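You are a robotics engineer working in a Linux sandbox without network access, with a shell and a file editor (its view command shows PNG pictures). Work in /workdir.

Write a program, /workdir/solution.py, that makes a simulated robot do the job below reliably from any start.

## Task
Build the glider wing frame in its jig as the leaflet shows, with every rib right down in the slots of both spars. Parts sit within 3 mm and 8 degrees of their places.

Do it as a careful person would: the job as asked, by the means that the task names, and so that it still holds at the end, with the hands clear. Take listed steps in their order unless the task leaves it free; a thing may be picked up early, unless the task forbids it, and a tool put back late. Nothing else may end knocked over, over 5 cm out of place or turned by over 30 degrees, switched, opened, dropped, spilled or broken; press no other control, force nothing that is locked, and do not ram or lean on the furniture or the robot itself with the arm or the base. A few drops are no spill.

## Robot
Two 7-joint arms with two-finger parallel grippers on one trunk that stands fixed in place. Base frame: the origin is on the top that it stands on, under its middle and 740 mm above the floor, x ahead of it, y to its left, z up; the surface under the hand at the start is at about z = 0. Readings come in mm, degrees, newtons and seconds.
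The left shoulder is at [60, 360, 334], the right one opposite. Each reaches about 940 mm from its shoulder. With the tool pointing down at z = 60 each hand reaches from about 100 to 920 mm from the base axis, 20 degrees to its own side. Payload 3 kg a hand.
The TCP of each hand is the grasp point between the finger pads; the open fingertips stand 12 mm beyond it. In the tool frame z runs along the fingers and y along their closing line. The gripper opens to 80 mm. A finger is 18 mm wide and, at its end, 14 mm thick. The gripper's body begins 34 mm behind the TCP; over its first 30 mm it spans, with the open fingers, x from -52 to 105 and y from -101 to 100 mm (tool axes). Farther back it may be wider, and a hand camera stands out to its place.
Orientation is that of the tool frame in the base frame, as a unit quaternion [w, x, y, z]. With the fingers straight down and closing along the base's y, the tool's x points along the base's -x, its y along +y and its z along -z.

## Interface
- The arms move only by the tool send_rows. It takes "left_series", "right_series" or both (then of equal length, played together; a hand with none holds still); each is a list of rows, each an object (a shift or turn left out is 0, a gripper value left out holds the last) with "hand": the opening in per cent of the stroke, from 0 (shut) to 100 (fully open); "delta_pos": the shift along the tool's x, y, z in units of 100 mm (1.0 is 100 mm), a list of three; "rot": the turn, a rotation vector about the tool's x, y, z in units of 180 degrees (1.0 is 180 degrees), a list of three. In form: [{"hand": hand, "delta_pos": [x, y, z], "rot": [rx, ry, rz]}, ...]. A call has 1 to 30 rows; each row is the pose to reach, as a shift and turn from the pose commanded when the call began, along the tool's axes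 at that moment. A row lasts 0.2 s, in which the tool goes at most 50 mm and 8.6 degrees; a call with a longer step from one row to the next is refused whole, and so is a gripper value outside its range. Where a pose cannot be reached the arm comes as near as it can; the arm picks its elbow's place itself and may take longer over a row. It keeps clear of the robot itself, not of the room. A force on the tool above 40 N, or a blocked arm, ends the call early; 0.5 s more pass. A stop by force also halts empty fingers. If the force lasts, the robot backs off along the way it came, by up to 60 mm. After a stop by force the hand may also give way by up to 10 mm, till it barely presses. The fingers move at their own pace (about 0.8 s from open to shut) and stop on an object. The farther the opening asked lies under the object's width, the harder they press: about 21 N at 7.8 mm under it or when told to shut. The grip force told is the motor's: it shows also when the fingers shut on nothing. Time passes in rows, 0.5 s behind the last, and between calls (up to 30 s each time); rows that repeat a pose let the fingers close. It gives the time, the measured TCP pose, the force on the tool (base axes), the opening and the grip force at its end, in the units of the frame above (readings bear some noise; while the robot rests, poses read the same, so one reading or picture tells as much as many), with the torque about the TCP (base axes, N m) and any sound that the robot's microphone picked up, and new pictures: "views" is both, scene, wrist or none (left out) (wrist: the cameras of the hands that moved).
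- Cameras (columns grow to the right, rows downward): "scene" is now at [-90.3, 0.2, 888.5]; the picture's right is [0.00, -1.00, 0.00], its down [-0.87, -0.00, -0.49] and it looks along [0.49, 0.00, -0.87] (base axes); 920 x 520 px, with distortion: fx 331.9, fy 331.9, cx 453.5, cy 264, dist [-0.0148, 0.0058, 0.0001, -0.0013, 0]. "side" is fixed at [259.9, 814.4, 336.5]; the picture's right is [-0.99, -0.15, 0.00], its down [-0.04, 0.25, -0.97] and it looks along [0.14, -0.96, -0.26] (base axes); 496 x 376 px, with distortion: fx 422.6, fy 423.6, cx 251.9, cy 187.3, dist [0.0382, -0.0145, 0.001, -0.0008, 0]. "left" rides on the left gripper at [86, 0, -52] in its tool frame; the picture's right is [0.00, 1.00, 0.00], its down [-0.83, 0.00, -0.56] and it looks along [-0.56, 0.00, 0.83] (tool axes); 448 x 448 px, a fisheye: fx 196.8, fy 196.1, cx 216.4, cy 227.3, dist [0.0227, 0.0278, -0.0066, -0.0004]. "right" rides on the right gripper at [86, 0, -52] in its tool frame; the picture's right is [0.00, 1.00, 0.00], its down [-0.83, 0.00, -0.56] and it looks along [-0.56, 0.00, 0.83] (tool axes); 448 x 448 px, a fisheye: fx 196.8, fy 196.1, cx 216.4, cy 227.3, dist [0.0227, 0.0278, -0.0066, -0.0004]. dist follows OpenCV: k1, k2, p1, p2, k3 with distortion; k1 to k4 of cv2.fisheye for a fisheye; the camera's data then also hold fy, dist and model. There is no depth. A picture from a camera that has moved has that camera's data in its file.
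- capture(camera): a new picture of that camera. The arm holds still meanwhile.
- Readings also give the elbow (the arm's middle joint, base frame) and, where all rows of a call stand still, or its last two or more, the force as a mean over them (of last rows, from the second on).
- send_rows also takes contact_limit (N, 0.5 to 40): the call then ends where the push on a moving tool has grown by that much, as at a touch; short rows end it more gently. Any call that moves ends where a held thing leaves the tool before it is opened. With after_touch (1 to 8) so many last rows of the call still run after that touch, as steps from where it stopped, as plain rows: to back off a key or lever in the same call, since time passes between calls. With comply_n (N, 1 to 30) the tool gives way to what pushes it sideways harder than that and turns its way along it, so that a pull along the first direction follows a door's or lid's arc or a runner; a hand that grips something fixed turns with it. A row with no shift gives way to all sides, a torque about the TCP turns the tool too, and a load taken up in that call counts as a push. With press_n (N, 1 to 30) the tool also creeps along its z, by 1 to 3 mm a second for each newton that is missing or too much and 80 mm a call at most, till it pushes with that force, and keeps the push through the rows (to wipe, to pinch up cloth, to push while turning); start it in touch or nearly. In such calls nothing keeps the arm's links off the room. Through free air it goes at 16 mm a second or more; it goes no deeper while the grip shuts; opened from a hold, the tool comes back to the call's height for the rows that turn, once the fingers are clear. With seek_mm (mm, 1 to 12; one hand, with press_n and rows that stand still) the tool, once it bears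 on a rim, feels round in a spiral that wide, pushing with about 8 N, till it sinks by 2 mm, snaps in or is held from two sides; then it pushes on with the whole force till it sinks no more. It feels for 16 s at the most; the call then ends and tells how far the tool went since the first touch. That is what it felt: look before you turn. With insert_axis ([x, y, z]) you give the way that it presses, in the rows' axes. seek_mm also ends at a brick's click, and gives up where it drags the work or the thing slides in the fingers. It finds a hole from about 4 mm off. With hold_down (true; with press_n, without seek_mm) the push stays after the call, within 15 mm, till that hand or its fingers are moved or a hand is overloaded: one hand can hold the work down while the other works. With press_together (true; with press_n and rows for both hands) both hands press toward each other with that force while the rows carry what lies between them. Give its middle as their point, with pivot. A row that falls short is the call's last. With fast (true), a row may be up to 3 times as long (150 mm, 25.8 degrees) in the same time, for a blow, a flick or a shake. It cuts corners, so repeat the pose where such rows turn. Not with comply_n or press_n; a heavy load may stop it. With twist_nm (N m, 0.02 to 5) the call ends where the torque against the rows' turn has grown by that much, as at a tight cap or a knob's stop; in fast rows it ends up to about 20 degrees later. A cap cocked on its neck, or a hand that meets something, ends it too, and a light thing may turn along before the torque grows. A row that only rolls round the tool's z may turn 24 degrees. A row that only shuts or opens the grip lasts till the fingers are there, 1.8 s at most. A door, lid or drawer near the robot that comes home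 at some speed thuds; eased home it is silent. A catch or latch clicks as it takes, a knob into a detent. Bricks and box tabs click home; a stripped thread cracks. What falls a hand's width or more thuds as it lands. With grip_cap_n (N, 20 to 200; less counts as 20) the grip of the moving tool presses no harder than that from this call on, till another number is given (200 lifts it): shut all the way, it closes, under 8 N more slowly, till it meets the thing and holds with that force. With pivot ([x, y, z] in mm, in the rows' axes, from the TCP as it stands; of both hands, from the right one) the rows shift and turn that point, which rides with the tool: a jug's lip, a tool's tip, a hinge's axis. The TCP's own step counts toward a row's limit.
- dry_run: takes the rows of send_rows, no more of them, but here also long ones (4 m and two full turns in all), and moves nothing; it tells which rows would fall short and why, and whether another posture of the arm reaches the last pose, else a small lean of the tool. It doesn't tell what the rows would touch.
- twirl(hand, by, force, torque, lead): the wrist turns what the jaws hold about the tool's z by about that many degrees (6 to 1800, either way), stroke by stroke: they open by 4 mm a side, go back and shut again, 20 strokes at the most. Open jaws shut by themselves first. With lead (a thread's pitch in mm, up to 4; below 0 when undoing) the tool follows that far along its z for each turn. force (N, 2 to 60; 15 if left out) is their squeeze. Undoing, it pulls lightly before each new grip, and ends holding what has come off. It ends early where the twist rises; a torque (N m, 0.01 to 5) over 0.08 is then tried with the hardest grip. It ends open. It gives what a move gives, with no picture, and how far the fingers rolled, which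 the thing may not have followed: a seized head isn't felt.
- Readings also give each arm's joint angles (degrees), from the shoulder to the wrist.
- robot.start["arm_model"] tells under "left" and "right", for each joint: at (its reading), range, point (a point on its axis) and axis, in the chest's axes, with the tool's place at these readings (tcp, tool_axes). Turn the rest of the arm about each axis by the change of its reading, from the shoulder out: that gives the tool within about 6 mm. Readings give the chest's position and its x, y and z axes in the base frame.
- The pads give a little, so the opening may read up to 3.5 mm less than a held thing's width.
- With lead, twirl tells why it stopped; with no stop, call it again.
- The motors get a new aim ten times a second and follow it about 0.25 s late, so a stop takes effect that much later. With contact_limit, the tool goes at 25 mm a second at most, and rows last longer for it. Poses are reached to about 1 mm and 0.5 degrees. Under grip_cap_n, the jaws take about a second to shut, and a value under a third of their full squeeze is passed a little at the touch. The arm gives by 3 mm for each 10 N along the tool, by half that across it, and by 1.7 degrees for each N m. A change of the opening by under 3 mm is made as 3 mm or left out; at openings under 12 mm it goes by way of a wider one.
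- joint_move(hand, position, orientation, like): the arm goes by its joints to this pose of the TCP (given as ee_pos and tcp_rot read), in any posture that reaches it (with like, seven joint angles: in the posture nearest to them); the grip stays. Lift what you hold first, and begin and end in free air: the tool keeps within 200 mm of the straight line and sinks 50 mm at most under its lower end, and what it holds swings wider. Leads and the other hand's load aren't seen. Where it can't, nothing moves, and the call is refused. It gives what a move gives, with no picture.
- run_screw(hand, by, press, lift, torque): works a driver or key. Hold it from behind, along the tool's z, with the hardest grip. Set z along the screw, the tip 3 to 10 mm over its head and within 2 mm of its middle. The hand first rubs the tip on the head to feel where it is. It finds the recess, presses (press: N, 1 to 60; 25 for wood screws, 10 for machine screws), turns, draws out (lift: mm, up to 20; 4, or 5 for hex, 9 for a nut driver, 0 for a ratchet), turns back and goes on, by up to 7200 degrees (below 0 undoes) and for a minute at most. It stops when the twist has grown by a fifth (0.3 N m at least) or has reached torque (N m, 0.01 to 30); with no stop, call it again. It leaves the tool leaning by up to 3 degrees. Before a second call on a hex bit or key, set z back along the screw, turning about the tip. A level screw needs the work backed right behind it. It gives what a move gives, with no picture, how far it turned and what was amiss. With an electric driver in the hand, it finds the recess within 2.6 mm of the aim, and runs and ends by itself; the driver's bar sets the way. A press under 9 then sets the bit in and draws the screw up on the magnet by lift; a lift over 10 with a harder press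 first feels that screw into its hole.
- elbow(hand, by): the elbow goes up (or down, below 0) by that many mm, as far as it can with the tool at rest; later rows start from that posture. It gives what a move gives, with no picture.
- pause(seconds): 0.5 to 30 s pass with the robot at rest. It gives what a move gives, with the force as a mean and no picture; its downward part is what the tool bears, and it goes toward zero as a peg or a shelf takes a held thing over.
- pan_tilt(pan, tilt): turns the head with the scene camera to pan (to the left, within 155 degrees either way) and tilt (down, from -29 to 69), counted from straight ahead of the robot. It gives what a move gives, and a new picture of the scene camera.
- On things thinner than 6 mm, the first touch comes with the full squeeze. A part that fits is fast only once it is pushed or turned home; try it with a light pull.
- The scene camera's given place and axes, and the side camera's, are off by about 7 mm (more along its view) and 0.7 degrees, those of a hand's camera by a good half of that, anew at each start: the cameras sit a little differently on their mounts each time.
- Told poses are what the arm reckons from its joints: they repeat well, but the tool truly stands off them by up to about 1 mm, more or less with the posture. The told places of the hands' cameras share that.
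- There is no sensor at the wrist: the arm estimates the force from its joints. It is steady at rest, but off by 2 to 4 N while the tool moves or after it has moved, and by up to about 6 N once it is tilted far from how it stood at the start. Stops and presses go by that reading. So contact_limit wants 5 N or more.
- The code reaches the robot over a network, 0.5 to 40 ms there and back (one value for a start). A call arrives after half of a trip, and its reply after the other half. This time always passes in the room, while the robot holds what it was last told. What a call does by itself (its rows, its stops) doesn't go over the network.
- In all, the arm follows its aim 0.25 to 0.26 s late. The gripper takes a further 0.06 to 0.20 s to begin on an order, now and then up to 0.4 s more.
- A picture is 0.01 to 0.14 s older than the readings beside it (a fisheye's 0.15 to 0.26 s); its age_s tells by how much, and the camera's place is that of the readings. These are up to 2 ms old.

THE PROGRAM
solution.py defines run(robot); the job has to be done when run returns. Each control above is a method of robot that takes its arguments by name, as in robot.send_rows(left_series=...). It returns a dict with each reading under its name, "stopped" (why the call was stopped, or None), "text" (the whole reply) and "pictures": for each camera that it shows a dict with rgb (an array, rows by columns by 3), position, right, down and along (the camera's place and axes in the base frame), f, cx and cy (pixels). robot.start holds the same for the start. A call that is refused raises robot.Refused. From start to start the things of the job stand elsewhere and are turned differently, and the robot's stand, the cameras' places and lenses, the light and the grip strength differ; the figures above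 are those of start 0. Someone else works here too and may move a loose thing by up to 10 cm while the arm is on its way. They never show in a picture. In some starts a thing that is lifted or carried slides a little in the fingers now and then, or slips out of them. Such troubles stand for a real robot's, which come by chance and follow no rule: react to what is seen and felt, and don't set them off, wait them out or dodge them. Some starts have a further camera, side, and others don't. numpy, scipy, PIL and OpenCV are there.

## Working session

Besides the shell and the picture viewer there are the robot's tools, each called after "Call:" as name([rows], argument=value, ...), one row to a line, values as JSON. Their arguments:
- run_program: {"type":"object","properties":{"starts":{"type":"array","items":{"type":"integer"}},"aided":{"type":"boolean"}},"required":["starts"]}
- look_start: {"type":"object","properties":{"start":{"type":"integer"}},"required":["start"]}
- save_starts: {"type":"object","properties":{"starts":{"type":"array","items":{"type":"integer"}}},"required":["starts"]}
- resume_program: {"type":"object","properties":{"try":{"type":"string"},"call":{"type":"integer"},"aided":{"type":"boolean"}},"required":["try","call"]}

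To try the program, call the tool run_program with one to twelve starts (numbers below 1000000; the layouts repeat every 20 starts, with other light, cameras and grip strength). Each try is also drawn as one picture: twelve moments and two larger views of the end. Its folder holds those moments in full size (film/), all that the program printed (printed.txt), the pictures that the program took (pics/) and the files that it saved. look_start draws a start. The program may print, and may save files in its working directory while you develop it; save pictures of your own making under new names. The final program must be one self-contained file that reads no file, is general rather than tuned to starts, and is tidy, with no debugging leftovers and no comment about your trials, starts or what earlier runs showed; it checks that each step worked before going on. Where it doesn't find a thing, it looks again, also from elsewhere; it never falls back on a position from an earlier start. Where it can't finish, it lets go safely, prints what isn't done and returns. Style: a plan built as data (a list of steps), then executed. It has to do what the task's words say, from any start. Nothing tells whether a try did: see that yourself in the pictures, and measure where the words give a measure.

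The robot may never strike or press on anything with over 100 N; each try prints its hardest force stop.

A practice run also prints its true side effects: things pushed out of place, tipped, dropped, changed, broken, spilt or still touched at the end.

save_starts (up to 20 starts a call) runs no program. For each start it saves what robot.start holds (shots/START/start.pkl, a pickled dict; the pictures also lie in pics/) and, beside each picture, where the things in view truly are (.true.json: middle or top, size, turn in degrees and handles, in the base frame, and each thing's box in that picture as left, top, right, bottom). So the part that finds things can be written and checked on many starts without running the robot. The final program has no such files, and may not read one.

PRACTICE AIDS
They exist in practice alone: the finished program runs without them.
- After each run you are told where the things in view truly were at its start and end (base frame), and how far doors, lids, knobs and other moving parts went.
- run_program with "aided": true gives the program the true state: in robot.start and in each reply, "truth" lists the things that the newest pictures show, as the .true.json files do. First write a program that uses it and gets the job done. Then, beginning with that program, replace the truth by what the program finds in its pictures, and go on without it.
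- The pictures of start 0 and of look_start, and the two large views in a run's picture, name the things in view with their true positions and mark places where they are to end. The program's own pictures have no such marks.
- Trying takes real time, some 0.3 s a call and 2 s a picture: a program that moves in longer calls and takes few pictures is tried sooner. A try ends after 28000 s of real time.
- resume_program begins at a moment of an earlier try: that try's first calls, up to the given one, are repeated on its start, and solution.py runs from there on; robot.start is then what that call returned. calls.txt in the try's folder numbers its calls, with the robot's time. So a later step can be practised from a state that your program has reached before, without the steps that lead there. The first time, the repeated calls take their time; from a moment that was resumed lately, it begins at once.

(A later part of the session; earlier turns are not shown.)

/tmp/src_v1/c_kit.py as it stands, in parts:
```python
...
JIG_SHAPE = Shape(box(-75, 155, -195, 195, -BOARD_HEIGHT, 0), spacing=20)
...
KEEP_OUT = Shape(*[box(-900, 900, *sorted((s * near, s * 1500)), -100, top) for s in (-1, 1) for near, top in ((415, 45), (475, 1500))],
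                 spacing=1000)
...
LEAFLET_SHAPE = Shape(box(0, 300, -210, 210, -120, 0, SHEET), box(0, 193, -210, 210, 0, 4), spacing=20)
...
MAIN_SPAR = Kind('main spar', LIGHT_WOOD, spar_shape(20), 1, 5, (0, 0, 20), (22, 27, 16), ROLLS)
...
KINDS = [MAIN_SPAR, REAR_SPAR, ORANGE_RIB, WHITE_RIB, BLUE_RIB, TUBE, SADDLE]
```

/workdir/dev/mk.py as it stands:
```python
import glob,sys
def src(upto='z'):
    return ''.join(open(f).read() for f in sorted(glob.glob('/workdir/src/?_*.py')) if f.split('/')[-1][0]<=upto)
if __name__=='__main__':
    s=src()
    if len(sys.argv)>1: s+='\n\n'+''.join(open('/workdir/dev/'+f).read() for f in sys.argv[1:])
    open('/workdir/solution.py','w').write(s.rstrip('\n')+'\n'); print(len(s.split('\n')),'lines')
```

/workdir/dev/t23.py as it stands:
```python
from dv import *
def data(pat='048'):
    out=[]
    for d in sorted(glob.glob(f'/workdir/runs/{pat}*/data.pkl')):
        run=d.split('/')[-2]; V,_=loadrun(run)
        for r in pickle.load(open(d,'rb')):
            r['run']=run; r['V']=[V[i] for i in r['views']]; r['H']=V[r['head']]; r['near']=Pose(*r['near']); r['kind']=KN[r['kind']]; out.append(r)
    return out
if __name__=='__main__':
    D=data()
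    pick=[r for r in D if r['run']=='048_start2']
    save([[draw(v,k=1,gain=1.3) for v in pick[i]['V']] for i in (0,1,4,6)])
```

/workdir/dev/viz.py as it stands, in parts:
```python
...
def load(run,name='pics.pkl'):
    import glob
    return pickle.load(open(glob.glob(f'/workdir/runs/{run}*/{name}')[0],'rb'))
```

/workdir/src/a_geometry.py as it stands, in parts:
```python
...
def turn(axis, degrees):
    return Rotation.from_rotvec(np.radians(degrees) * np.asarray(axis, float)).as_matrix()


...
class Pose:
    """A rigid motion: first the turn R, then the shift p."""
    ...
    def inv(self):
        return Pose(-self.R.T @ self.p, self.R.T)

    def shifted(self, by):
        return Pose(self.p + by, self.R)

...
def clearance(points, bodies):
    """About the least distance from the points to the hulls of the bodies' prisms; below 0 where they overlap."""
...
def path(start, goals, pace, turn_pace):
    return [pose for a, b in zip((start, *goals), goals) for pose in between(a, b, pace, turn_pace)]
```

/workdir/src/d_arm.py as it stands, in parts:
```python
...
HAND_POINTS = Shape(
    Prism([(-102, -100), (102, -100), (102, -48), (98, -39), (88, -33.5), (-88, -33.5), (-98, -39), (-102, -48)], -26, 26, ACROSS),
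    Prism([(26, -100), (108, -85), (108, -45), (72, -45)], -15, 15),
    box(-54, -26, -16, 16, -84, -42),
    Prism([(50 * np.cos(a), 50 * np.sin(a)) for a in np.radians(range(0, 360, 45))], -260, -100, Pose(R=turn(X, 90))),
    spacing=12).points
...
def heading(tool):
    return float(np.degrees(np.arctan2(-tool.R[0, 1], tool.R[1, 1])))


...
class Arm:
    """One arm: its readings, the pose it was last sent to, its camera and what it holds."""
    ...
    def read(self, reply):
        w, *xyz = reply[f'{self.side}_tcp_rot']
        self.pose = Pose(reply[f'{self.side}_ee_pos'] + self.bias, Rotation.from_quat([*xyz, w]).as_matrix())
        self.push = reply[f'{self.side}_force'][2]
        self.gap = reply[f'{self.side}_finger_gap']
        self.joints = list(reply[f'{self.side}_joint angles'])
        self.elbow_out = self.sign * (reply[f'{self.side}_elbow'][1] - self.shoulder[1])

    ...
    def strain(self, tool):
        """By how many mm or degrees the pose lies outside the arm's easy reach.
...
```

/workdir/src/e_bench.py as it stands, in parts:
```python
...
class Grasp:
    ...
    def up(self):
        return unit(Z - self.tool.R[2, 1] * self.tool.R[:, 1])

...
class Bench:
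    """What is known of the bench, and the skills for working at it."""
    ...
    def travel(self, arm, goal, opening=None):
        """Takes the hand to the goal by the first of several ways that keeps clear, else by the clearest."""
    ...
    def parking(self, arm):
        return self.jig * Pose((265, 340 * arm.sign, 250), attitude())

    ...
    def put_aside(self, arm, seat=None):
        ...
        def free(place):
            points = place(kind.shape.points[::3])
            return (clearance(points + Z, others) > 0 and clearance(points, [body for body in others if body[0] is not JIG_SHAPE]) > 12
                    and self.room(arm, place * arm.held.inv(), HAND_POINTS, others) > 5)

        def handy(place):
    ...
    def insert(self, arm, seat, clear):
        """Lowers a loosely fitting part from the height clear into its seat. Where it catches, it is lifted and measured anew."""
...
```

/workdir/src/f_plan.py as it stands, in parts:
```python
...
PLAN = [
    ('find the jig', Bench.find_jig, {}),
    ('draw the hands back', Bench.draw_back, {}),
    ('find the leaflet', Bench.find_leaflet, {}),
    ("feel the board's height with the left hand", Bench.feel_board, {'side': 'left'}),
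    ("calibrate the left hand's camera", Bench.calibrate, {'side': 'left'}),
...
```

Call:
resume_program(try="058_start76", call=346, aided=true)

```text
start 76: the program ran to its end; ended at 989 s after 202 calls; force stops 0; side effects: none; picture: runs/068_start76/film.png
truly, at the start (base frame, mm): main spar middle [521.0, -55.0, 20.0], turned -90.0 degrees; rear spar middle [485.0, -55.0, 17.0], turned -90.0 degrees; wing rib middle [367.0, 290.0, 22.0], turned -90.0 degrees; wing rib middle [375.0, 245.0, 24.0], turned -90.0 degrees; wing rib middle [371.0, 200.0, 23.0], turned -90.0 degrees; wing rib middle [371.0, -310.0, 23.0], turned -90.0 degrees; wing rib middle [367.0, -355.0, 22.0], turned -90.0 degrees; wing rib middle [375.0, -400.0, 24.0], turned -90.0 degrees; carbon tube middle [449.0, -55.0, 14.0], turned -90.0 degrees; servo saddle middle [446.0, -261.0, 20.0], turned 1.0 degrees; leaflet middle [647.0, -55.0, 133.0], turned -90.0 degrees; balsa carton middle [500.0, 420.0, 30.0], turned 0.0 degrees; film carton middle [500.0, -530.0, 30.0], turned -180.0 degrees
truly, at the end (base frame, mm): main spar middle [255.0, -55.0, 19.0], turned 90.0 degrees; rear spar middle [317.0, -55.0, 16.0], turned -90.0 degrees; wing rib middle [367.0, 290.0, 22.0], turned -90.0 degrees; wing rib middle [375.0, 245.0, 24.0], turned -90.0 degrees; wing rib middle [373.0, 200.0, 23.0], turned -90.0 degrees; wing rib middle [371.0, -310.0, 23.0], turned -90.0 degrees; wing rib middle [367.0, -355.0, 22.0], turned -90.0 degrees; wing rib middle [375.0, -400.0, 24.0], turned -90.0 degrees; carbon tube middle [449.0, -55.0, 14.0], turned -90.0 degrees; servo saddle middle [446.0, -261.0, 20.0], turned 1.0 degrees; film carton middle [500.0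, -530.0, 30.0], turned -180.0 degrees; leaflet middle [657.0, -51.0, 133.0], turned -93.0 degrees
main spar into the jig: on purpose
main spar into the jig: the main spar has slipped out of the fingers
The wing frame is built.
```

```bash
cd /workdir && grep -vE "refine|press |lines|home|stock|bias" runs/068_start76/log.txt | cut -c1-250 | head -70; head -24 runs/068_start76/trace.txt | cut -c1-220
```

```text
   0.0 held [295.32 -76.29  97.31] [[-0.02, -0.37, 0.93], [1.0, -0.0, 0.02], [-0.0, 0.93, 0.37]]
   0.0 STEP main spar into the jig call 0 cpu 1
   0.0 TROUBLE on purpose
   0.0     grasp ('[599.4 285.1  20.2][ 8.  -0.  45.4]', 22)
 628.2    !! moved main spar [295.0, -77.0, 98.0] -89.0 -> [383.0, -50.0, 99.0] -68.0 70
 629.3    !! moved main spar [383.0, -50.0, 99.0] -68.0 -> [464.0, -3.0, 96.0] -47.0 73
 630.6    !! moved main spar [464.0, -3.0, 96.0] -47.0 -> [516.0, 55.0, 130.0] -29.0 78
 631.7    !! moved main spar [516.0, 55.0, 130.0] -29.0 -> [546.0, 121.0, 149.0] -8.0 83
 632.8    !! moved main spar [546.0, 121.0, 149.0] -8.0 -> [570.0, 186.0, 145.0] 14.0 85
 633.9    !! moved main spar [570.0, 186.0, 145.0] 14.0 -> [583.0, 249.0, 129.0] 37.0 88
 634.7    !! moved main spar [583.0, 249.0, 129.0] 37.0 -> [582.0, 268.0, 122.0] 44.0 88
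 636.0    !! moved main spar [582.0, 268.0, 122.0] 44.0 -> [582.0, 269.0, 101.0] 44.0 88
 637.0    !! moved main spar [582.0, 269.0, 101.0] 44.0 -> [583.0, 268.0, 98.0] 44.0 88
 637.9    !! moved main spar [583.0, 268.0, 98.0] 44.0 -> [582.0, 268.0, 95.0] 44.0 88
 638.8    !! moved main spar [582.0, 268.0, 95.0] 44.0 -> [582.0, 269.0, 92.0] 45.0 89
 639.7    !! moved main spar [582.0, 269.0, 92.0] 45.0 -> [583.0, 271.0, 90.0] 45.0 89
 640.6    !! moved main spar [583.0, 271.0, 90.0] 45.0 -> [584.0, 273.0, 85.0] 45.0 90
 644.0    !! moved main spar [584.0, 273.0, 85.0] 45.0 -> [593.0, 280.0, 38.0] 45.0 79
 645.3   ASIDE [604.5 281.2  53.2][  89.9   -0.  -134.6] call 17
 654.7 STEP main spar into the jig call 21 cpu 1
 664.9     make_out v [0, 1] [(0.56, [596.0, 278.0, 35.0], 95), (0.55, [596.0, 278.0, 32.0], 76), (0.48, [633.0, 326.0, 37.0], 66), (0.46, [472.0, 392.0, 22.0], 41), (0.44, [620.0, 301.0, 35.0], 107), (0.43, [636.0, 323.0, 37.0], 98)]
 687.9     make_out v [0, 1, 2, 3] [(0.9, [594.0, 280.0, 38.0], 79), (0.54, [595.0, 278.0, 35.0], 100), (0.53, [596.0, 279.0, 32.0], 74), (0.52, [595.0, 279.0, 36.0], 108), (0.42, [640.0, 318.0, 39.0], 55), (0.4, [619.0, 301.0, 36.0], 103)]
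 687.9   LOCATE main spar near [597. 287.  19.] (array([593.6, 279.7,  38.2]), '[600.8 273.   36.3][-78.9 -11.3  45.1]', 'true', ([593.0, 280.0, 38.0], 45.0, 79)) call 35
 687.9     grasp None
 687.9     grasp None
 687.9     improvise [594. 280.  38.] ('left', '[594.6 279.2  43.7][ -10.9   -3.4 -132.1] open 30 w 20.0 held [ 1.5 -5.5 10. ][ -90.    0. -165.]')
 707.2    !! moved main spar [593.0, 280.0, 38.0] 45.0 -> [596.0, 278.0, 52.0] 45.0 79
 708.4    !! moved main spar [596.0, 278.0, 52.0] 45.0 -> [600.0, 274.0, 82.0] 45.0 79
 708.4   took main spar gap 19.2 slip [ 0.04  0.   -0.69 -0.   -0.08 -0.  ] call 41
 710.4    !! moved main spar [600.0, 274.0, 82.0] 45.0 -> [476.0, 274.0, 114.0] 45.0 79
 712.7    !! moved main spar [476.0, 274.0, 114.0] 45.0 -> [428.0, 124.0, 129.0] 71.0 79
 715.0    !! moved main spar [428.0, 124.0, 129.0] 71.0 -> [382.0, 34.0, 139.0] 90.0 45
 731.2   HANDED to right gap 4.5 call 53
 731.2     grasp ('[348.2 165.6  20.2][ 8.  -0.   0.4]', 16)
 733.5    !! moved main spar [382.0, 34.0, 139.0] 90.0 -> [384.0, 34.0, 141.0] 90.0 45
 735.2    !! moved main spar [384.0, 34.0, 141.0] 90.0 -> [381.0, 105.0, 111.0] 52.0 28
 736.5    !! moved main spar [381.0, 105.0, 111.0] 52.0 -> [372.0, 138.0, 82.0] 26.0 14
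 737.8    !! moved main spar [372.0, 138.0, 82.0] 26.0 -> [350.0, 168.0, 46.0] 0.0 0
 739.2    !! moved main spar [350.0, 168.0, 46.0] 0.0 -> [349.0, 168.0, 25.0] 0.0 0
 741.0    !! moved main spar [349.0, 168.0, 25.0] 0.0 -> [350.0, 168.0, 20.0] 0.0 0
 741.9    !! moved main spar [350.0, 168.0, 20.0] 0.0 -> [350.0, 168.0, 17.0] 0.0 0
 742.9    !! moved main spar [350.0, 168.0, 17.0] 0.0 -> [350.0, 168.0, 14.0] 0.0 0
 743.8    !! moved main spar [350.0, 168.0, 14.0] 0.0 -> [349.0, 168.0, 10.0] 0.0 0
 750.3   ASIDE [349.2 168.4  43.8][ 0.  -0.   0.3] call 69
 765.0     make_out v [4, 5] [(0.73, [350.0, 168.0, 10.0], 1), (0.54, [349.0, 173.0, 11.0], 50), (0.53, [350.0, 168.0, 10.0], 180), (0.49, [350.0, 168.0, 18.0], 149), (0.44, [351.0, 165.0, 8.0], 65), (0.44, [351.0, 165.0, 13.0], 116)]
 776.6     make_out v [4, 5, 6, 7] [(0.72, [350.0, 168.0, 10.0], 0), (0.52, [349.0, 168.0, 10.0], 180), (0.51, [349.0, 172.0, 11.0], 34), (0.47, [350.0, 170.0, 19.0], 141), (0.45, [350.0, 164.0, 10.0], 61), (0.45, [350.0, 165.0, 13.0], 118)]
 776.6   LOCATE main spar near [348. 168.  19.] (array([349.6, 168.3,  10. ]), '[349.6 168.3  -0. ][-0.   0.1  0.7]', 'true', ([349.0, 168.0, 10.0], 0.0, 0)) call 82
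 776.6     grasp ('[349.6 165.5  20.1][8.  0.1 0.7]', 16)
 789.6     grasp ('[349.6 165.7  20.1][8.  0.1 0.5]', 16)
 796.9   took main spar gap 5.1 slip [-0.13  0.    0.16  0.    0.22  0.  ] call 90
 797.5    !! moved main spar [351.0, 162.0, 45.0] 1.0 -> [351.0, 174.0, 3.0] 0.0 90
 797.5    ## call 91 stopped in row 1 (left hand): the held thing left the tool; the commanded pose is now the measured one ['stopped in row 1 (left hand): the held thing left the tool; the commanded pose is now the measured one']
 797.5 TROUBLE the main spar has slipped out of the fingers
 802.5 STEP main spar into the jig call 94 cpu 34
 810.1     make_out v [9, 10] [(0.84, [350.0, 174.0, 3.0], 92), (0.72, [350.0, 173.0, 3.0], 74), (0.56, [345.0, 175.0, 6.0], 111), (0.56, [350.0, 175.0, 3.0], 72), (0.53, [350.0, 172.0, 5.0], 54), (0.45, [345.0, 176.0, 7.0], 65)]
 822.2     make_out v [9, 10, 11, 12] [(0.83, [350.0, 174.0, 2.0], 91), (0.83, [350.0, 174.0, 2.0], 91), (0.66, [350.0, 174.0, 4.0], 71), (0.58, [356.0, 175.0, 6.0], 108), (0.45, [363.0, 177.0, 8.0], 61), (0.44, [364.0, 174.0, 8.0], 105)]
 822.2   LOCATE main spar near [350. 161.  19.] (array([350.3, 174.1,   2.4]), '[350.3 164.1   2.5][ 91.   -0.1 180. ]', 'true', ([351.0, 174.0, 3.0], 0.0, 90)) call 103
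 822.2     grasp None
 822.2     grasp None
 822.2     improvise [350. 174.   2.] ('right', '[254.3 174.4  11. ][-1.   0.1 -0. ] open 30 w 20.0 held [96.   8.5 10. ][ 90.   0. 180.]')
 842.2    ## call 108 stopped in row 6 (right hand): the force on the tool changed by as much as was asked; the commanded pose now lies on the row's line, as far along as the tool got []
 845.1    !! moved main spar [351.0, 174.0, 3.0] 0.0 -> [350.0, 174.0, 17.0] 0.0 90
 846.0    !! moved main spar [350.0, 174.0, 17.0] 0.0 -> [350.0, 175.0, 46.0] 0.0 90
 846.0   took main spar gap 18.9 slip [0.62 0.   0.65 0.   0.18 0.  ] call 111
 847.3    !! moved main spar [350.0, 175.0, 46.0] 0.0 -> [374.0, 157.0, 54.0] 26.0 78
 849.7    !! moved main spar [374.0, 157.0, 54.0] 26.0 -> [377.0, 75.0, 122.0] 86.0 47
 850.4    !! moved main spar [377.0, 75.0, 122.0] 86.0 -> [375.0, 60.0, 134.0] 92.0 44
 860.8    !! moved main spar [375.0, 60.0, 134.0] 92.0 -> [381.0, 60.0, 139.0] 90.0 45
 871.1   HANDED to left gap 4.5 call 125
 871.1     grasp ('[539.9 249.4  20.3][-14.   -0.   45.4]', 22)
1 left 628.2 [319.3, 100.5, 97.3] [0.227, 0.558, 0.797, 0.048] elbow [51.9, 194.9, 615.1] [118.1, 20.3, -58.6, 147.8, 162.2, -0.5, -167.8] [2.5, 0.4, 1.9] 18.9
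2 left 629.3 [350.3, 113.9, 87.5] [0.222, 0.398, 0.889, 0.052] elbow [66.0, 168.0, 598.1] [107.7, 25.0, -51.1, 143.6, 158.7, -3.2, -144.8] [2.5, 1.3, 1.1] 18.9
3 left 630.6 [381.3, 126.7, 79.3] [0.209, 0.221, 0.951, 0.055] elbow [102.0, 155.0, 585.1] [93.6, 27.7, -41.3, 137.8, 155.0, -8.4, -123.9] [1.8, 1.6, 0.0] 18.9
4 left 631.7 [410.5, 139.7, 69.1] [0.189, 0.037, 0.98, 0.057] elbow [147.9, 153.1, 571.2] [78.4, 30.6, -32.9, 130.1, 161.2, -14.4, -115.8] [2.4, 2.0, 0.5] 18.9
5 left 632.8 [442.0, 152.5, 60.2] [0.164, -0.147, 0.974, 0.053] elbow [199.1, 165.2, 557.0] [61.9, 33.2, -21.8, 122.4, 160.0, -20.6, -100.5] [1.6, -0.3, 1.3] 18.9
6 left 633.9 [473.3, 166.4, 50.9] [0.133, -0.323, 0.936, 0.051] elbow [250.1, 189.1, 537.2] [45.3, 37.0, -10.4, 113.6, 158.8, -27.9, -86.1] [0.1, 0.5, 0.3] 18.9
7 left 634.7 [482.7, 171.0, 48.1] [0.119, -0.383, 0.915, 0.051] elbow [262.9, 195.1, 528.9] [41.9, 38.8, -9.2, 110.3, 161.8, -30.1, -84.1] [0.2, 2.3, -0.9] 18.9
8 left 636.0 [483.5, 171.8, 26.9] [0.12, -0.383, 0.915, 0.051] elbow [277.1, 199.0, 518.1] [37.4, 41.0, -2.6, 110.3, 152.3, -29.2, -74.8] [1.5, 1.0, 0.7] 18.9
9 left 637.0 [483.6, 171.5, 24.2] [0.12, -0.383, 0.915, 0.051] elbow [280.2, 202.1, 515.8] [35.9, 41.4, -0.5, 110.4, 149.4, -29.4, -72.1] [1.3, 0.5, 0.2] 18.9
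10 left 637.9 [482.6, 171.2, 21.1] [0.12, -0.383, 0.915, 0.051] elbow [280.0, 200.0, 515.1] [36.2, 41.7, -0.7, 110.5, 149.3, -29.0, -71.7] [1.4, 0.3, 0.2] 18.9
11 left 638.8 [483.0, 171.2, 18.3] [0.12, -0.383, 0.915, 0.051] elbow [280.8, 199.0, 513.0] [36.2, 42.1, -0.7, 110.3, 149.1, -28.8, -71.5] [1.5, 0.3, 1.5] 18.9
12 left 639.7 [483.1, 171.3, 18.0] [0.12, -0.383, 0.915, 0.05] elbow [280.8, 199.0, 513.0] [36.2, 42.1, -0.7, 110.4, 149.0, -28.7, -71.4] [0.5, 1.4, 7.5] 18.9
13 left 640.6 [483.2, 171.5, 17.5] [0.12, -0.383, 0.914, 0.051] elbow [280.8, 199.0, 513.0] [36.2, 42.2, -0.8, 110.3, 149.0, -28.7, -71.3] [0.5, 1.9, 8.7] 18.9
14 left 641.5 [483.2, 171.5, 17.5] [0.121, -0.382, 0.915, 0.051] elbow [280.8, 199.0, 513.0] [36.3, 42.2, -0.8, 110.3, 148.9, -28.7, -71.3] [2.8, 1.2, 9.7] 18.9
15 left 642.5 [483.1, 172.5, 18.5] [0.12, -0.383, 0.915, 0.051] elbow [280.9, 200.0, 513.1] [36.0, 42.1, -0.6, 110.4, 148.9, -28.8, -71.4] [1.0, 0.7, 0.1] 18.9
16 left 644.0 [483.3, 171.8, 18.5] [0.12, -0.383, 0.915, 0.051] elbow [280.9, 200.0, 513.1] [36.0, 42.1, -0.5, 110.4, 148.9, -28.9, -71.4] [0.5, 0.5, 0.1] 34.8
17 left 645.3 [483.2, 172.2, 63.6] [0.12, -0.383, 0.915, 0.051] elbow [269.9, 219.0, 540.0] [33.0, 36.2, 2.4, 112.1, 149.2, -33.0, -73.5] [2.2, 0.9, -0.9] 34.8
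18 left 650.6 [483.2, 172.2, 63.9] [0.121, -0.383, 0.914, 0.05] elbow [207.1, 260.2, 608.0] [42.9, 18.8, -18.6, 144.5, -33.4, 15.1, 103.2] [0.8, 1.0, -1.9] 34.8
19 left 652.3 [512.1, 270.4, 231.5] [0.018, -0.059, 0.998, 0.006] elbow [102.8, 361.0, 657.8] [24.4, -7.3, -12.9, 143.7, -4.3, 41.7, 21.5] [1.9, 0.5, -1.2] 34.8
20 left 653.2 [517.5, 286.4, 258.8] [0.002, -0.003, 1.0, 0.002] elbow [95.1, 366.9, 659.1] [23.9, -9.1, -14.6, 140.4, -3.3, 48.3, 12.1] [1.1, 0.4, -1.5] 34.8
21 left 654.7 [517.5, 286.0, 259.2] [0.002, -0.003, 1.0, 0.001] elbow [90.1, 343.0, 659.0] [-4.7, -9.1, 13.9, 140.4, 2.7, 48.3, 7.5] [2.1, 0.1, -0.1] 34.8
22 left 657.2 [597.2, 289.4, 88.3] [-0.113, 0.377, 0.918, 0.047] elbow [276.1, 353.2, 578.9] [-2.6, 27.1, 12.1, 119.2, -18.8, 47.4, -21.5] [0.4, -0.8, -0.5] 21.9
23 left 658.1 [596.9, 289.5, 88.4] [-0.114, 0.376, 0.919, 0.046] elbow [276.1, 353.2, 578.9] [-2.6, 27.1, 12.1, 119.2, -18.7, 47.5, -21.5] [1.0, -1.2, -0.5] 21.9
24 left 660.7 [596.1, 294.1, 111.4] [-0.077, -0.11, 0.99, 0.033] elbow [257.2, 346.0, 594.2] [1.7, 22.6, 5.7, 121.9, -5.4, 45.2, 24.0] [1.6, -1.6, -1.4] 21.9
```

View /workdir/runs/068_start76/film.png

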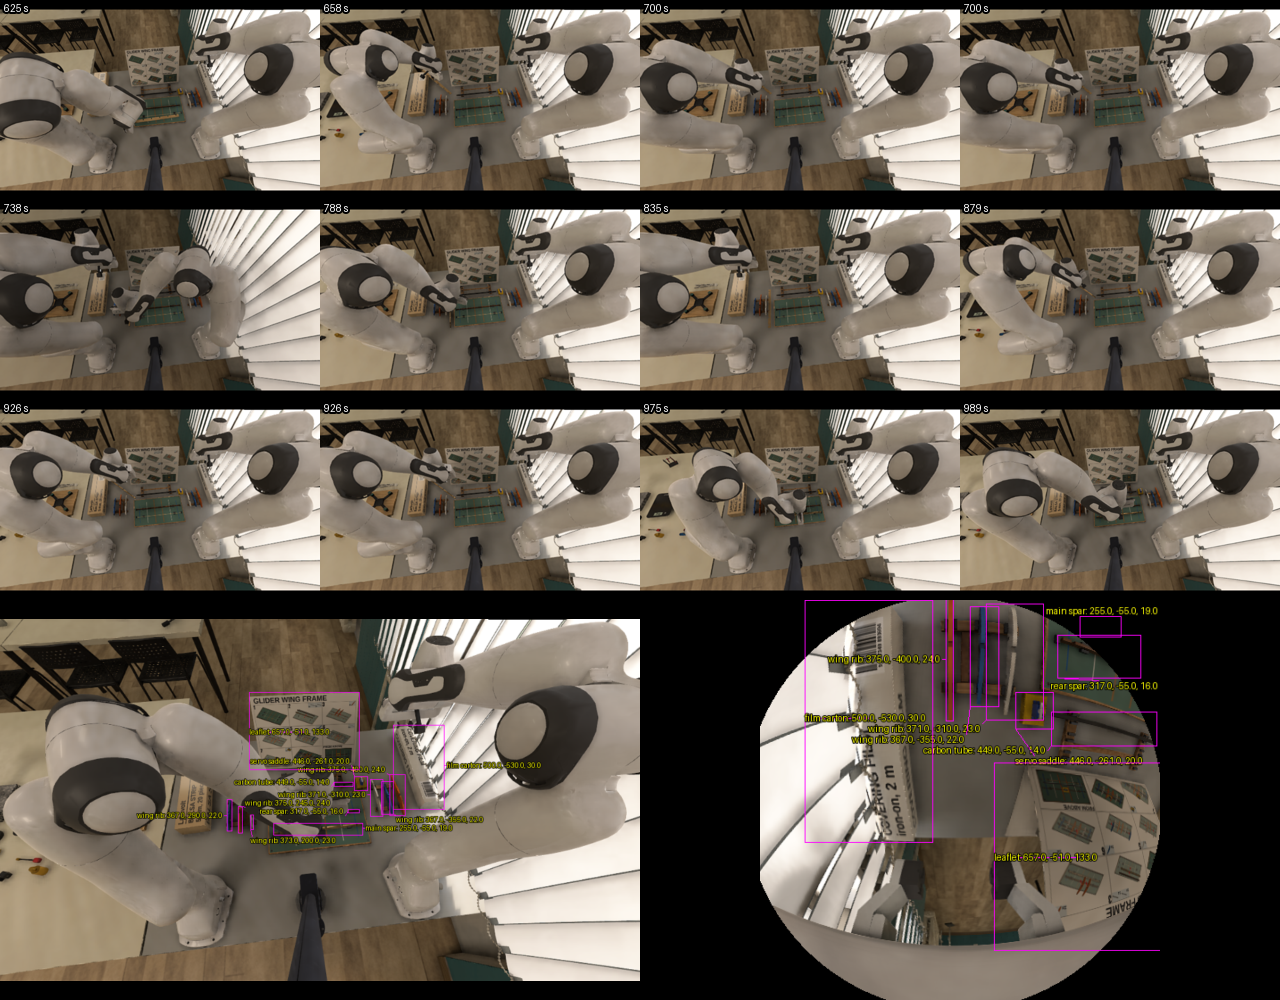

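```bash
cd /workdir && grep -vE "refine|press |lines|home|stock|bias" runs/068_start76/log.txt | cut -c1-250 | sed -n 70,140p
```

```text
 871.1     grasp ('[539.9 249.4  20.3][-14.   -0.   45.4]', 22)
 873.6    !! moved main spar [381.0, 60.0, 139.0] 90.0 -> [433.0, 144.0, 95.0] 144.0 31
 876.1    !! moved leaflet [647.0, -55.0, 133.0] -90.0 -> [657.0, -51.0, 133.0] -93.0 0
 878.4    !! moved balsa carton [500.0, 420.0, 30.0] 0.0 -> [500.0, 423.0, 30.0] 1.0 0
 888.6   ASIDE [542.  247.1  45.1][ 0.1 -0.1 45.6] call 139
 904.3     make_out v [13, 14] [(0.65, [543.0, 247.0, 10.0], 1), (0.36, [463.0, 399.0, 31.0], 125), (0.36, [464.0, 396.0, 36.0], 124), (0.3, [450.0, 391.0, 40.0], 145), (0.3, [457.0, 390.0, 33.0], 34), (0.29, [479.0, 394.0, 37.0], 125)]
 926.2     make_out v [13, 14, 15, 16] [(0.4, [457.0, 394.0, 38.0], 125), (0.39, [483.0, 403.0, 27.0], 126), (0.38, [459.0, 391.0, 42.0], 33), (0.36, [454.0, 400.0, 22.0], 38), (0.35, [477.0, 398.0, 29.0], 35), (0.32, [455.0, 390.0, 41.0], 140)]
 948.6     make_out v [17, 18] [(0.66, [543.0, 247.0, 10.0], 0), (0.35, [463.0, 394.0, 38.0], 124), (0.35, [461.0, 394.0, 34.0], 121), (0.33, [459.0, 397.0, 27.0], 34), (0.3, [457.0, 389.0, 32.0], 34), (0.3, [457.0, 389.0, 40.0], 126)]
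 948.6   LOCATE main spar near [543. 247.  19.] (array([542.7, 246.9,   9.9]), '[542.7 246.9  -0.1][ 0.   0.1 46.1]', 'true', ([543.0, 246.0, 10.0], -134.0, 0)) call 169
 948.6     grasp ('[539.9 249.6  20.2][-14.    0.1  46.1]', 22)
 956.3     grasp ('[539.9 249.6  20.2][-14.    0.1  45.9]', 22)
 963.5    !! moved balsa carton [500.0, 423.0, 30.0] 1.0 -> [500.0, 428.0, 30.0] 2.0 0
 963.5   took main spar gap 4.2 slip [0.11 0.   0.09 0.   0.06 0.  ] call 176
 989.1   check main spar off 0.6
 989.1 END cpu 73
```

```bash
cd /workdir && sed -n 118,136p runs/068_start76/trace.txt | cut -c1-220; cat dev/t26.py | head -40; cat dev/t38.py
```

```text
118 left 859.0 [373.2, 35.5, 146.5] [0.268, 0.653, 0.655, 0.27] elbow [125.0, 289.0, 645.9] [26.1, 2.8, 25.2, 150.5, -97.3, 34.9, 49.9] [1.6, 2.1, 2.4] 29.1
119 left 860.8 [373.1, 35.6, 146.0] [0.268, 0.654, 0.654, 0.27] elbow [125.7, 289.0, 645.8] [26.1, 2.9, 25.2, 150.5, -97.5, 34.8, 49.8] [-0.4, 2.4, 2.6] 4.5
120 right 862.3 [386.8, -35.2, 143.3] [-0.271, -0.652, 0.655, 0.271] elbow [307.0, -373.0, 547.1] [-19.3, 40.2, 58.0, 118.6, -4.7, 74.6, -44.4] [0.1, 0.6, 1.9] 38.7
121 right 863.8 [428.6, -34.7, 185.7] [-0.271, -0.652, 0.655, 0.271] elbow [306.1, -370.0, 548.0] [-18.7, 40.0, 58.0, 109.7, -4.0, 83.3, -44.7] [0.0, 1.1, 2.1] 38.7
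122 right 865.2 [455.4, -137.6, 206.9] [-0.206, -0.497, 0.818, 0.206] elbow [216.2, -387.9, 619.0] [-37.2, 19.2, 61.3, 125.1, 4.6, 72.2, -38.3] [1.0, 1.4, 2.4] 38.7
123 right 868.0 [455.9, -137.3, 206.8] [-0.206, -0.497, 0.817, 0.207] elbow [181.0, -297.8, 630.9] [35.8, 10.3, -14.4, 124.1, 21.8, 76.2, -52.7] [0.2, 0.2, 1.8] 38.7
124 right 870.0 [501.7, -317.4, 243.8] [-0.065, -0.16, 0.983, 0.064] elbow [107.1, -371.9, 656.9] [25.6, -7.0, -22.1, 138.7, 4.8, 56.0, -17.7] [0.9, 1.5, 1.7] 38.7
125 right 871.1 [521.6, -393.5, 258.6] [-0.001, -0.001, 1.0, 0.002] elbow [91.9, -382.8, 658.1] [19.1, -9.5, -23.1, 140.3, -4.6, 48.7, -0.8] [0.1, 1.0, 1.3] 38.7
126 left 873.6 [447.8, 127.2, 110.1] [0.191, 0.27, 0.924, 0.195] elbow [178.9, 299.1, 631.9] [16.8, 9.8, 17.1, 146.2, -76.0, 31.7, 70.0] [0.7, 0.5, 2.8] 4.5
127 left 876.1 [541.6, 242.7, 64.4] [0.033, -0.281, 0.959, 0.035] elbow [254.1, 349.9, 597.1] [-3.6, 22.1, 15.2, 136.9, -29.5, 22.7, 70.4] [0.5, -0.3, 0.1] 4.5
128 left 877.0 [559.8, 263.6, 56.0] [0.001, -0.386, 0.923, 0.0] elbow [267.3, 367.9, 585.8] [-9.0, 25.3, 17.4, 134.0, -19.4, 22.8, 70.2] [1.0, -2.4, 1.1] 4.5
129 left 878.4 [559.9, 264.2, 34.8] [0.002, -0.387, 0.922, 0.001] elbow [281.0, 365.9, 573.9] [-7.2, 28.4, 15.2, 133.1, -21.2, 20.6, 71.8] [0.6, -2.2, 0.3] 4.5
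130 left 879.3 [559.8, 264.2, 31.8] [0.002, -0.387, 0.922, 0.001] elbow [283.0, 366.1, 573.0] [-7.0, 28.8, 14.9, 133.0, -21.4, 20.3, 71.9] [0.6, -2.3, 0.3] 4.5
131 left 880.2 [560.2, 263.8, 29.2] [0.002, -0.387, 0.922, 0.001] elbow [285.2, 366.1, 570.9] [-6.7, 29.3, 14.6, 132.8, -21.6, 20.0, 72.1] [0.5, -2.1, -0.7] 4.5
132 left 881.1 [560.3, 264.5, 25.9] [0.002, -0.387, 0.922, 0.001] elbow [287.2, 366.1, 569.0] [-6.5, 29.8, 14.3, 132.6, -21.9, 19.6, 72.2] [0.7, -1.8, -1.0] 4.5
133 left 882.1 [560.4, 264.8, 23.5] [0.002, -0.387, 0.922, 0.001] elbow [289.1, 364.9, 567.0] [-6.2, 30.1, 13.9, 132.5, -22.2, 19.3, 72.5] [0.9, -1.3, -0.5] 4.5
134 left 883.0 [559.8, 264.3, 20.6] [0.001, -0.387, 0.922, 0.001] elbow [290.0, 364.0, 566.1] [-5.9, 30.5, 13.7, 132.4, -22.3, 19.1, 72.6] [2.2, -1.3, 1.5] 4.2
135 left 883.9 [559.8, 264.4, 20.6] [0.0, -0.387, 0.922, 0.001] elbow [289.9, 365.0, 565.0] [-6.0, 30.5, 13.8, 132.3, -22.2, 19.2, 72.5] [-0.8, -0.8, 7.4] 4.2
136 left 884.8 [559.9, 264.4, 20.6] [0.001, -0.387, 0.922, 0.0] elbow [289.9, 365.0, 565.0] [-6.1, 30.6, 13.9, 132.4, -22.1, 19.1, 72.4] [-0.4, -0.6, 12.3] 4.2
from t23 import *
import time,os
class R0:
    pass
def bench(S):
    b=Bench.__new__(Bench); up=lambda t:t and Pose(*t)
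    b.jig,b.leaflet=up(S['jig']),up(S['leaflet']); b.loose={k:[up(p) for p in l] for k,l in zip(KINDS,S['loose'])}
    b.seated=[(PLAN[i][2]['kind'],PLAN[i][2]['seat']) for i in S['seated']]; b.tried=[]; b.astray=True; b.origin=Pose()
    for side,d in zip(('left','right'),S['arms']):
        a=Arm.__new__(Arm); a.side,a.sign=side,1 if side=='left' else -1; a.shoulder=np.array([60,360*a.sign,334]); a.mount=up(d['mount']); a.kind=None; a.gap=20; setattr(b,side,a)
    b.arms=b.left,b.right
    for a in b.arms: a.aim=a.pose=b.parking(a)
    return b
def G(g): return '%s open %.0f w %.1f held %s'%(P(g.tool*Pose(R=turn(Y,180))),g.opening,g.width,P(g.held.inv()*Pose(R=turn(Y,180))))
if __name__=='__main__':
    D=data(); poses=pickle.load(open('poses048.pkl','rb')); sel=[int(a) for a in sys.argv[1:]]
    for i,r in enumerate(D):
        if sel and i not in sel: continue
        b=bench(r['state']); k=r['kind']; p=k.squared(Pose(*poses[i])); t0=time.time(); others=b.bodies()
        n=[a.side for a in (b.left,b.right) if b.plan_grasp(a,k,p,others,None)]
        c=b.improvise(k,p,others)
        print(i,k.name,P(p),'normal',n,'|',c and (c[0].side,G(c[1])),'%.1fs'%(time.time()-t0),flush=True)
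# can the saddle be taken in each layout?
from t26 import bench,G
from dv import *
import json,time
D=pickle.load(open('/workdir/runs/051_start35/dev.pkl','rb')); S=[s for s in D['states'].values() if s['name'].startswith('servo')][0]
part,of=map(int,(sys.argv[1] if len(sys.argv)>1 else '0/1').split('/'))
for n in range(part,20,of):
    T={}
    for f in glob.glob(f'/workdir/shots/{n}/pics/*.true.json')+glob.glob(f'/workdir/shots/{n}/*.true.json'):
        for t in json.load(open(f))['things']: T[t['name']]=t
    if 'servo saddle' not in T: print(n,'not seen'); continue
    b=bench(S); b.jig=Pose((255,-105 if n in(2,8,14) else -55,9)); L=T['leaflet']
    R=turn(Z,L['yaw']+90); b.leaflet=Pose(np.r_[L['centre'][:2],0]-R@(96.5,0,0),R)
    for a in b.arms: a.aim=a.pose=b.parking(a)
    t=T['servo saddle']; pose=Pose((*t['centre'][:2],0),turn(Z,t['yaw'])); b.loose={k:[] for k in KINDS}; others=b.bodies(); seat=PLAN[-2][2]['seat']; t0=time.time()
    g=b.plan_grasp(b.right,SADDLE,pose,others,seat); c=None if g else b.improvise(SADDLE,pose,others)
    b.right.gap=34
    try: v=P(b.viewpoint(b.right,SADDLE,pose)*Pose(R=turn(Y,180)))
    except Trouble: v=None
    print(n,b.leaflet.inv()(pose.p).round(),t['yaw'],('DIRECT '+G(g)+' room %.0f'%b.room(b.right,g.tool,HAND_POINTS,others)) if g else c and G(c[1])+' room %.0f'%b.room(b.right,c[1].tool,HAND_POINTS,others),'view',v,'%.1fs'%(time.time()-t0),flush=True)
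    if not g and not c:
        for way in SADDLE.twins(pose):
            for pitch in (0,10,-10,-20,20,-30):
                tool=way*Pose(SADDLE.grip,attitude(0,pitch)); a=b.right
                print('   ',P(tool*Pose(R=turn(Y,180))),'wrist %.0f hand %.0f strain %.0f'%(clearance(a.wrist(tool),[(LEAFLET_SHAPE,b.leaflet)]),clearance(tool(HAND_POINTS),others),a.strain(tool)))
        b.loose[SADDLE]=[pose]; b.alone=lambda a:a
        def td(arm,tool,o): print('   drag',P(tool*Pose(R=turn(Y,180))),'to',b.tried[-1].p); raise Trouble('')
        b.touch_down=td
        try: b.drag(SADDLE,pose,others)
        except Trouble as e: print(e)
```

```bash
cd /workdir/dev && cat dv.py | head -20; cat > t48.py <<'E'
import sys,glob,re,pickle; sys.path.insert(0,'/workdir/dev')
import mk; exec(mk.src('f'))
np.set_printoptions(suppress=True,precision=1,linewidth=200)
def bench(S):
    b=Bench.__new__(Bench); up=lambda t:t and Pose(*t)
    b.jig,b.leaflet=up(S['jig']),up(S['leaflet']); b.loose={k:[up(p) for p in l] for k,l in zip(KINDS,S['loose'])}
    b.seated=[(PLAN[i][2]['kind'],PLAN[i][2]['seat']) for i in S['seated']]; b.tried=[]; b.astray=True; b.origin=Pose()
    for side,d in zip(('left','right'),S['arms']):
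        a=Arm.__new__(Arm); a.side,a.sign=side,1 if side=='left' else -1; a.shoulder=np.array([60,360*a.sign,334]); a.mount=up(d['mount']); a.kind=None; a.gap=20; setattr(b,side,a)
    b.arms=b.left,b.right
    for a in b.arms: a.aim=a.pose=b.parking(a)
    return b
def Q(p,q): return Pose(p,Rotation.from_quat(q[1:]+q[:1]).as_matrix())
if __name__=='__main__':
    D=pickle.load(open('/workdir/runs/068_start76/dev.pkl','rb')); S=D['states'][94]
    b=bench(S); b.loose[MAIN_SPAR]=[]; a=b.left
    start=Q([373.1, 35.6, 146.0],[0.268, 0.654, 0.654, 0.27]); goal=Q([559.8, 263.6, 56.0],[0.001, -0.386, 0.923, 0.0])
    a.kind=MAIN_SPAR; a.held=goal.shifted(-35*Z).inv()*Pose((543,247,0),turn(Z,45.6)); a.aim=start; a.gap=4.5
    room=b.room
    def spy(arm,tool,points,bodies):
        r=room(arm,tool,points,bodies); print(tool.p,'%.0f'%heading(tool),'room %.1f'%r,'strain %.1f'%arm.strain(tool),'leaflet %.1f'%clearance(tool(points),[(LEAFLET_SHAPE,b.leaflet)]),'keep %.1f'%clearance(tool(points),[(KEEP_OUT,b.jig)])); return r
    b.room=spy; a.cruise=lambda w,*k: print('WAY',[p.p for p in w])
    b.travel(a,goal)
E
python t48.py
```

```text
import sys,glob,pickle; sys.path.insert(0,'/workdir/dev')
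import mk
from viz import save
exec(mk.src('f'))
np.set_printoptions(suppress=True,precision=2,linewidth=200)
KN={k.name:k for k in KINDS}
def loadrun(run):
    D=pickle.load(open(sorted(glob.glob(f'/workdir/runs/{run}*/dev.pkl'),key=len)[0],'rb')); V=[]
    for d in D['views']:
        v=View(dict(position=d['p'],right=d['R'][:,0],down=d['R'][:,1],along=d['R'][:,2],f=d['focal'][0],fy=d['focal'][1],cx=d['centre'][0],cy=d['centre'][1],dist=d['dist'],model='fisheye' if d['fisheye'] else '',rgb=d['rgb']))
        if d['tool']: v.tool=Pose(*d['tool'][:2]); v.gap=d['tool'][2]; v.covers=[(hand_cover(v.gap),v.tool)]
        V.append(v)
    EV=[(n,vs,Pose(*a),Pose(*b),[(KN[k].shape,Pose(p,R)) for k,p,R in o]) for n,vs,a,b,o in D['ev']]
    return V,EV
def draw(v,items=(),k=2,gain=1.0,others=[],im=None,crop=None):
    im=np.clip(cv2.resize(v.rgb if im is None else im,None,fx=k,fy=k,interpolation=cv2.INTER_CUBIC)*gain,0,255).astype(np.uint8)
    for (shape,pose),col in zip(items,[(255,0,0),(0,255,0),(0,255,255),(255,0,255)]*9):
        px,_,_,rim,_=seen_edges(shape,pose,v,others)
        for p in px: cv2.circle(im,tuple(((p+.5)*k-.5).round().astype(int).tolist()),0 if k<3 else 1,col,-1)
    if crop: im=im[crop[0]*k:crop[1]*k,crop[2]*k:crop[3]*k]
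[373.1  35.6 146. ] -90 room 20.0 strain 0.0 leaflet 201.3 keep 152.2
[559.8 263.6  56. ] 45 room -7.7 strain 0.0 leaflet 16.3 keep -7.7
[387.5  53.1 139.1] -77 room 20.0 strain 0.0 leaflet 171.6 keep 128.8
[401.8  70.7 132.2] -64 room 20.0 strain 0.0 leaflet 139.1 keep 112.9
[416.2  88.2 125.2] -52 room 20.0 strain 0.0 leaflet 107.2 keep 105.1
[430.5 105.8 118.3] -41 room 20.0 strain 0.0 leaflet 76.6 keep 105.6
[444.9 123.3 111.4] -31 room 8.2 strain 0.0 leaflet 47.8 keep 113.1
[459.3 140.8 104.5] -21 room 4.2 strain 0.0 leaflet 21.1 keep 125.1
[473.6 158.4  97.5] -11 room -3.0 strain 0.0 leaflet -3.0 keep 140.4
[488.  175.9  90.6] -2 room -2.8 strain 0.0 leaflet 3.3 keep 134.9
[502.4 193.4  83.7] 7 room 8.8 strain 0.0 leaflet 43.4 keep 116.3
[516.7 211.   76.8] 17 room 12.4 strain 0.0 leaflet 37.0 keep 97.5
[531.1 228.5  69.8] 26 room 9.9 strain 0.0 leaflet 9.9 keep 67.5
[545.4 246.1  62.9] 36 room 5.6 strain 0.0 leaflet 5.6 keep 27.4
[559.8 263.6  56. ] 45 room -7.7 strain 0.0 leaflet 16.3 keep -7.7
WAY [array([559.8, 263.6,  56. ])]
```

```bash
cd /workdir && python - <<'E'
p='src/e_bench.py'; s=open(p).read()
s=s.replace("""            return (clearance(points + Z, others) > 0 and clearance(points, [body for body in others if body[0] is not JIG_SHAPE]) > 12
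                    and self.room(arm, place * arm.held.inv(), HAND_POINTS, others) > 5)
""","""            around = [body for body in others if body[0] is not JIG_SHAPE] + [(KEEP_OUT, self.jig)]
            return (clearance(points + Z, others) > 0 and clearance(points, around) > 12
                    and self.room(arm, place * arm.held.inv(), HAND_POINTS, others) > 5)
""")
open(p,'w').write(s)
E
cd dev && sed -i "s/for i in S\['seated'\]\]; b.tried=\[\]; b.astray=True/for i in [j+2 for j in S['seated']]]; b.tried=[]; b.astray=True/" t26.py && nproc && (for i in 0 1 2 3; do python t38.py $i/4 > /tmp/t38_$i.txt 2>&1 & done; wait; cat /tmp/t38_?.txt | sort -n | cut -c1-220)
```

```text
2
0 [  62. -319.    0.] -166.0 DIRECT [ 614. -390.   34.][ 0.  0. 29.] open 34 w 12.0 held [-0.  0. 34.][ 0. -0.  0.] room 10 view [ 617.9 -397.7   95. ][  0.  -0. -76.] 2.4s
1 [  94. -292.    0.] 123.0 DIRECT [ 642. -339.   34.][  0. -10. 123.] open 34 w 12.0 held [-0.  0. 34.][  0. -10.   0.] room 11 view [ 646.  -392.1   76.4][  0.  14. -12.] 2.4s
2 [  41. -364.    0.] -132.0 DIRECT [ 582. -460.   34.][ 0.  0. 48.] open 34 w 12.0 held [-0.  0. 34.][ 0. -0.  0.] room 13 view [ 589.5 -464.2   95. ][  0.  -0. -42.] 2.3s
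3 [ 114. -308.    0.] 78.0 DIRECT [ 651. -336.   34.][ 0. -0. 78.] open 34 w 12.0 held [-0.  0. 34.][ 0. -0.  0.] room 20 view [ 616.2 -376.4   76.4][ -0.  14. -57.] 2.4s
4 [ 117. -257.    0.] 94.0 DIRECT [ 667.1 -320.5   34.4][-11.3 -27.5  99.3] open 34 w 12.0 held [ 0.  0. 34.][  0. -28.   0.] room 9 view [ 605.8 -392.9   76.4][  0.  14. -86.] 2.3s
5 [ 124. -277.    0.] -62.0 DIRECT [ 674. -343.   34.][  0.  -0. 103.] open 34 w 12.0 held [-0.  0. 34.][ 0. -0.  0.] room 10 view [ 688.1 -400.8   95. ][  0.   0. -17.] 2.3s
6 [  -3. -277.    0.] 46.0 DIRECT [ 548. -368.   34.][ 0. -0. 46.] open 34 w 12.0 held [-0.  0. 34.][ 0. -0.  0.] room 20 view [ 491.  -248.    76.4][ 0. 14. 91.] 2.3s
7 [   1. -269.    0.] 124.0 DIRECT [ 548. -330.   34.][  0.  10. -71.] open 34 w 12.0 held [ 0.  0. 34.][ 0. 10.  0.] room 11 view [ 553.9 -323.7   95. ][ 0. -0. 34.] 2.3s
8 [  88. -280.    0.] -41.0 DIRECT [ 624. -374.   34.][ -0. -10. 111.] open 34 w 12.0 held [-0.  0. 34.][  0. -10.   0.] room 16 view [ 510.6 -377.3   95. ][  0.  -0. 139.] 2.3s
9 [  60. -334.    0.] -179.0 DIRECT [ 610. -389.   34.][ 0. -0.  1.] open 34 w 12.0 held [-0.  0. 34.][ 0. -0.  0.] room 14 view [ 667.9 -402.7   95. ][ 0. -0. 46.] 2.3s
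10 [ 130. -287.    0.] 159.0 [ 671.  -324.7   26.2][  0. -25.  69.] open 62 w 52.0 held [ 0.   8.2 26.2][  0. -25. -90.] room 12 view [ 568.6 -358.9   95. ][  0.  -0. 159.] 3.8s
11 [  72. -274.    0.] -71.0 DIRECT [ 626. -336.   34.][  0. -10. 109.] open 34 w 12.0 held [-0.  0. 34.][  0. -10.   0.] room 14 view [ 630.8 -395.3   95. ][  0.  -0. -26.] 2.2s
12 [  72. -315.    0.] 124.0 DIRECT [ 617. -383.   34.][  0.  -0. -56.] open 34 w 12.0 held [-0.  0. 34.][ 0. -0.  0.] room 18 view [ 622.9 -376.7   95. ][ 0. -0. 34.] 2.3s
13 [  82. -272.    0.] 85.0 DIRECT [ 632. -327.   34.][  0. -10.  85.] open 34 w 12.0 held [-0.  0. 34.][  0. -10.   0.] room 16 view [ 602.4 -371.3   76.4][ -0.  14. -50.] 2.3s
14 [  60. -311.    0.] -13.0 DIRECT [ 611. -416.   34.][  0.  10. -41.] open 34 w 12.0 held [ 0.  0. 34.][ 0. 10.  0.] room 13 view [ 650.7 -451.5   76.4][ 0. 14. 32.] 2.4s
15 [  90. -275.    0.] 147.0 DIRECT [ 635.7 -332.4   34.7][-10.2  -9.8 120.8] open 34 w 12.0 held [-0.  0. 34.][  0. -10.   0.] room 8 view [ 528.2 -349.1   95. ][  0.  -0. 147.] 2.3s
16 [-104. -206.    0.] 1.0 DIRECT [ 446. -261.   34.][ 0. -0.  1.] open 34 w 12.0 held [-0.  0. 34.][ 0. -0.  0.] room 20 view [ 490.5 -135.8   76.4][ 0. 14. 46.] 2.4s
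17 [  19. -270.    0.] -18.0 DIRECT [ 569. -339.   34.][  0. -20.  10.] open 34 w 12.0 held [-0.  0. 34.][  0. -20.   0.] room 16 view [ 569.8 -330.5   95. ][ 0. -0. 72.] 2.4s
18 [ -12. -283.    0.] -55.0 DIRECT [ 538. -351.   34.][  0.  -0. -70.] open 34 w 12.0 held [-0.  0. 34.][ 0. -0.  0.] room 12 view [ 543.8 -344.6   95. ][ 0. -0. 35.] 1.8s
19 [  74. -272.    0.] 13.0 DIRECT [ 625. -228.   34.][ -0. -28.  41.] open 34 w 12.0 held [ 0.  0. 34.][  0. -28.   0.] room 7 view [ 700.5 -335.5   76.4][  0.  14. -32.] 2.4s
```

```bash
cd /workdir && python dev/mk.py log.py && cat dev/o_drop.py
```

```text
1815 lines

import random
_P, _ROLL = 0.7, 0.5
_send = Arm.send; _count = [None]; _done = set(); _rnd = [None]
def _send2(arm, poses, opening=None, **k):
    if arm.kind and _count[0] is not None:
        if len(poses) >= _count[0] and 'contact_limit' not in k:
            n, _count[0] = _count[0], None
            kind, arm.kind = arm.kind, None
            way = [arm.aim] + (poses + poses[-1:] * 3)[:min(n + 2, 30)]
            if _rnd[0].random() < _ROLL and way[n].p[2] > 60:
                roll = _rnd[0].choice([-1, 1]) * 5
                if arm.room_ok(way[-1] * Pose(R=turn(X, 3 * roll))): way = [p * Pose(R=turn(X, roll * np.clip(i - n + 3, 0, min(i, 3)))) for i, p in enumerate(way)]
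                way = [way[0]] + path(way[0], way[1:], 49, 8.5)
                n = len(way) - 3
            rows = [{'delta_pos': (s[:3] / 100).tolist(), 'rot': (s[3:] / 180).tolist(), **({'hand': min(100, (arm.gap + 8) / .8)} if i >= n - 1 else {})} for i, s in enumerate(map(arm.aim.to, way[1:31]))]
            arm.read(arm.robot.send_rows(**{arm.side + '_series': rows}, **k)); arm.aim = arm.pose
            arm.dropped = (kind, way[max(n - 1, 0)] * arm.held)
            raise Trouble('dropped on purpose')
        _count[0] = max(1, _count[0] - len(poses))
    return _send(arm, poses, opening, **k)
Arm.send = _send2
_take = Bench.take
def _take2(b, arm, kind, grasp):
    Arm.room_ok = lambda a, tool: b.room(a, tool, HAND_POINTS, b.bodies()) > 10
    if b.step not in _done and not b.astray_before:
        _done.add(b.step); _rnd[0] = random.Random(repr(b.jig.p) + b.step)
        if _rnd[0].random() < _P: _count[0] = _rnd[0].choice([4, 5, 6, 7, 8, 9, 10, 11, 12, 13, 14, 15, 16, 18])
    _take(b, arm, kind, grasp)
Bench.take = _take2
_pick = Bench.pick
def _pick2(b, kind, seat):
    b.astray_before = b.astray; return _pick(b, kind, seat)
Bench.pick = _pick2
_line = Bench.line_up
def _line2(b, *a):
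    out = _line(b, *a); _count[0] = None; return out
Bench.line_up = _line2
_level = Bench.level
def _level2(b, *a):
    out = _level(b, *a); _count[0] = None; return out
Bench.level = _level2
```

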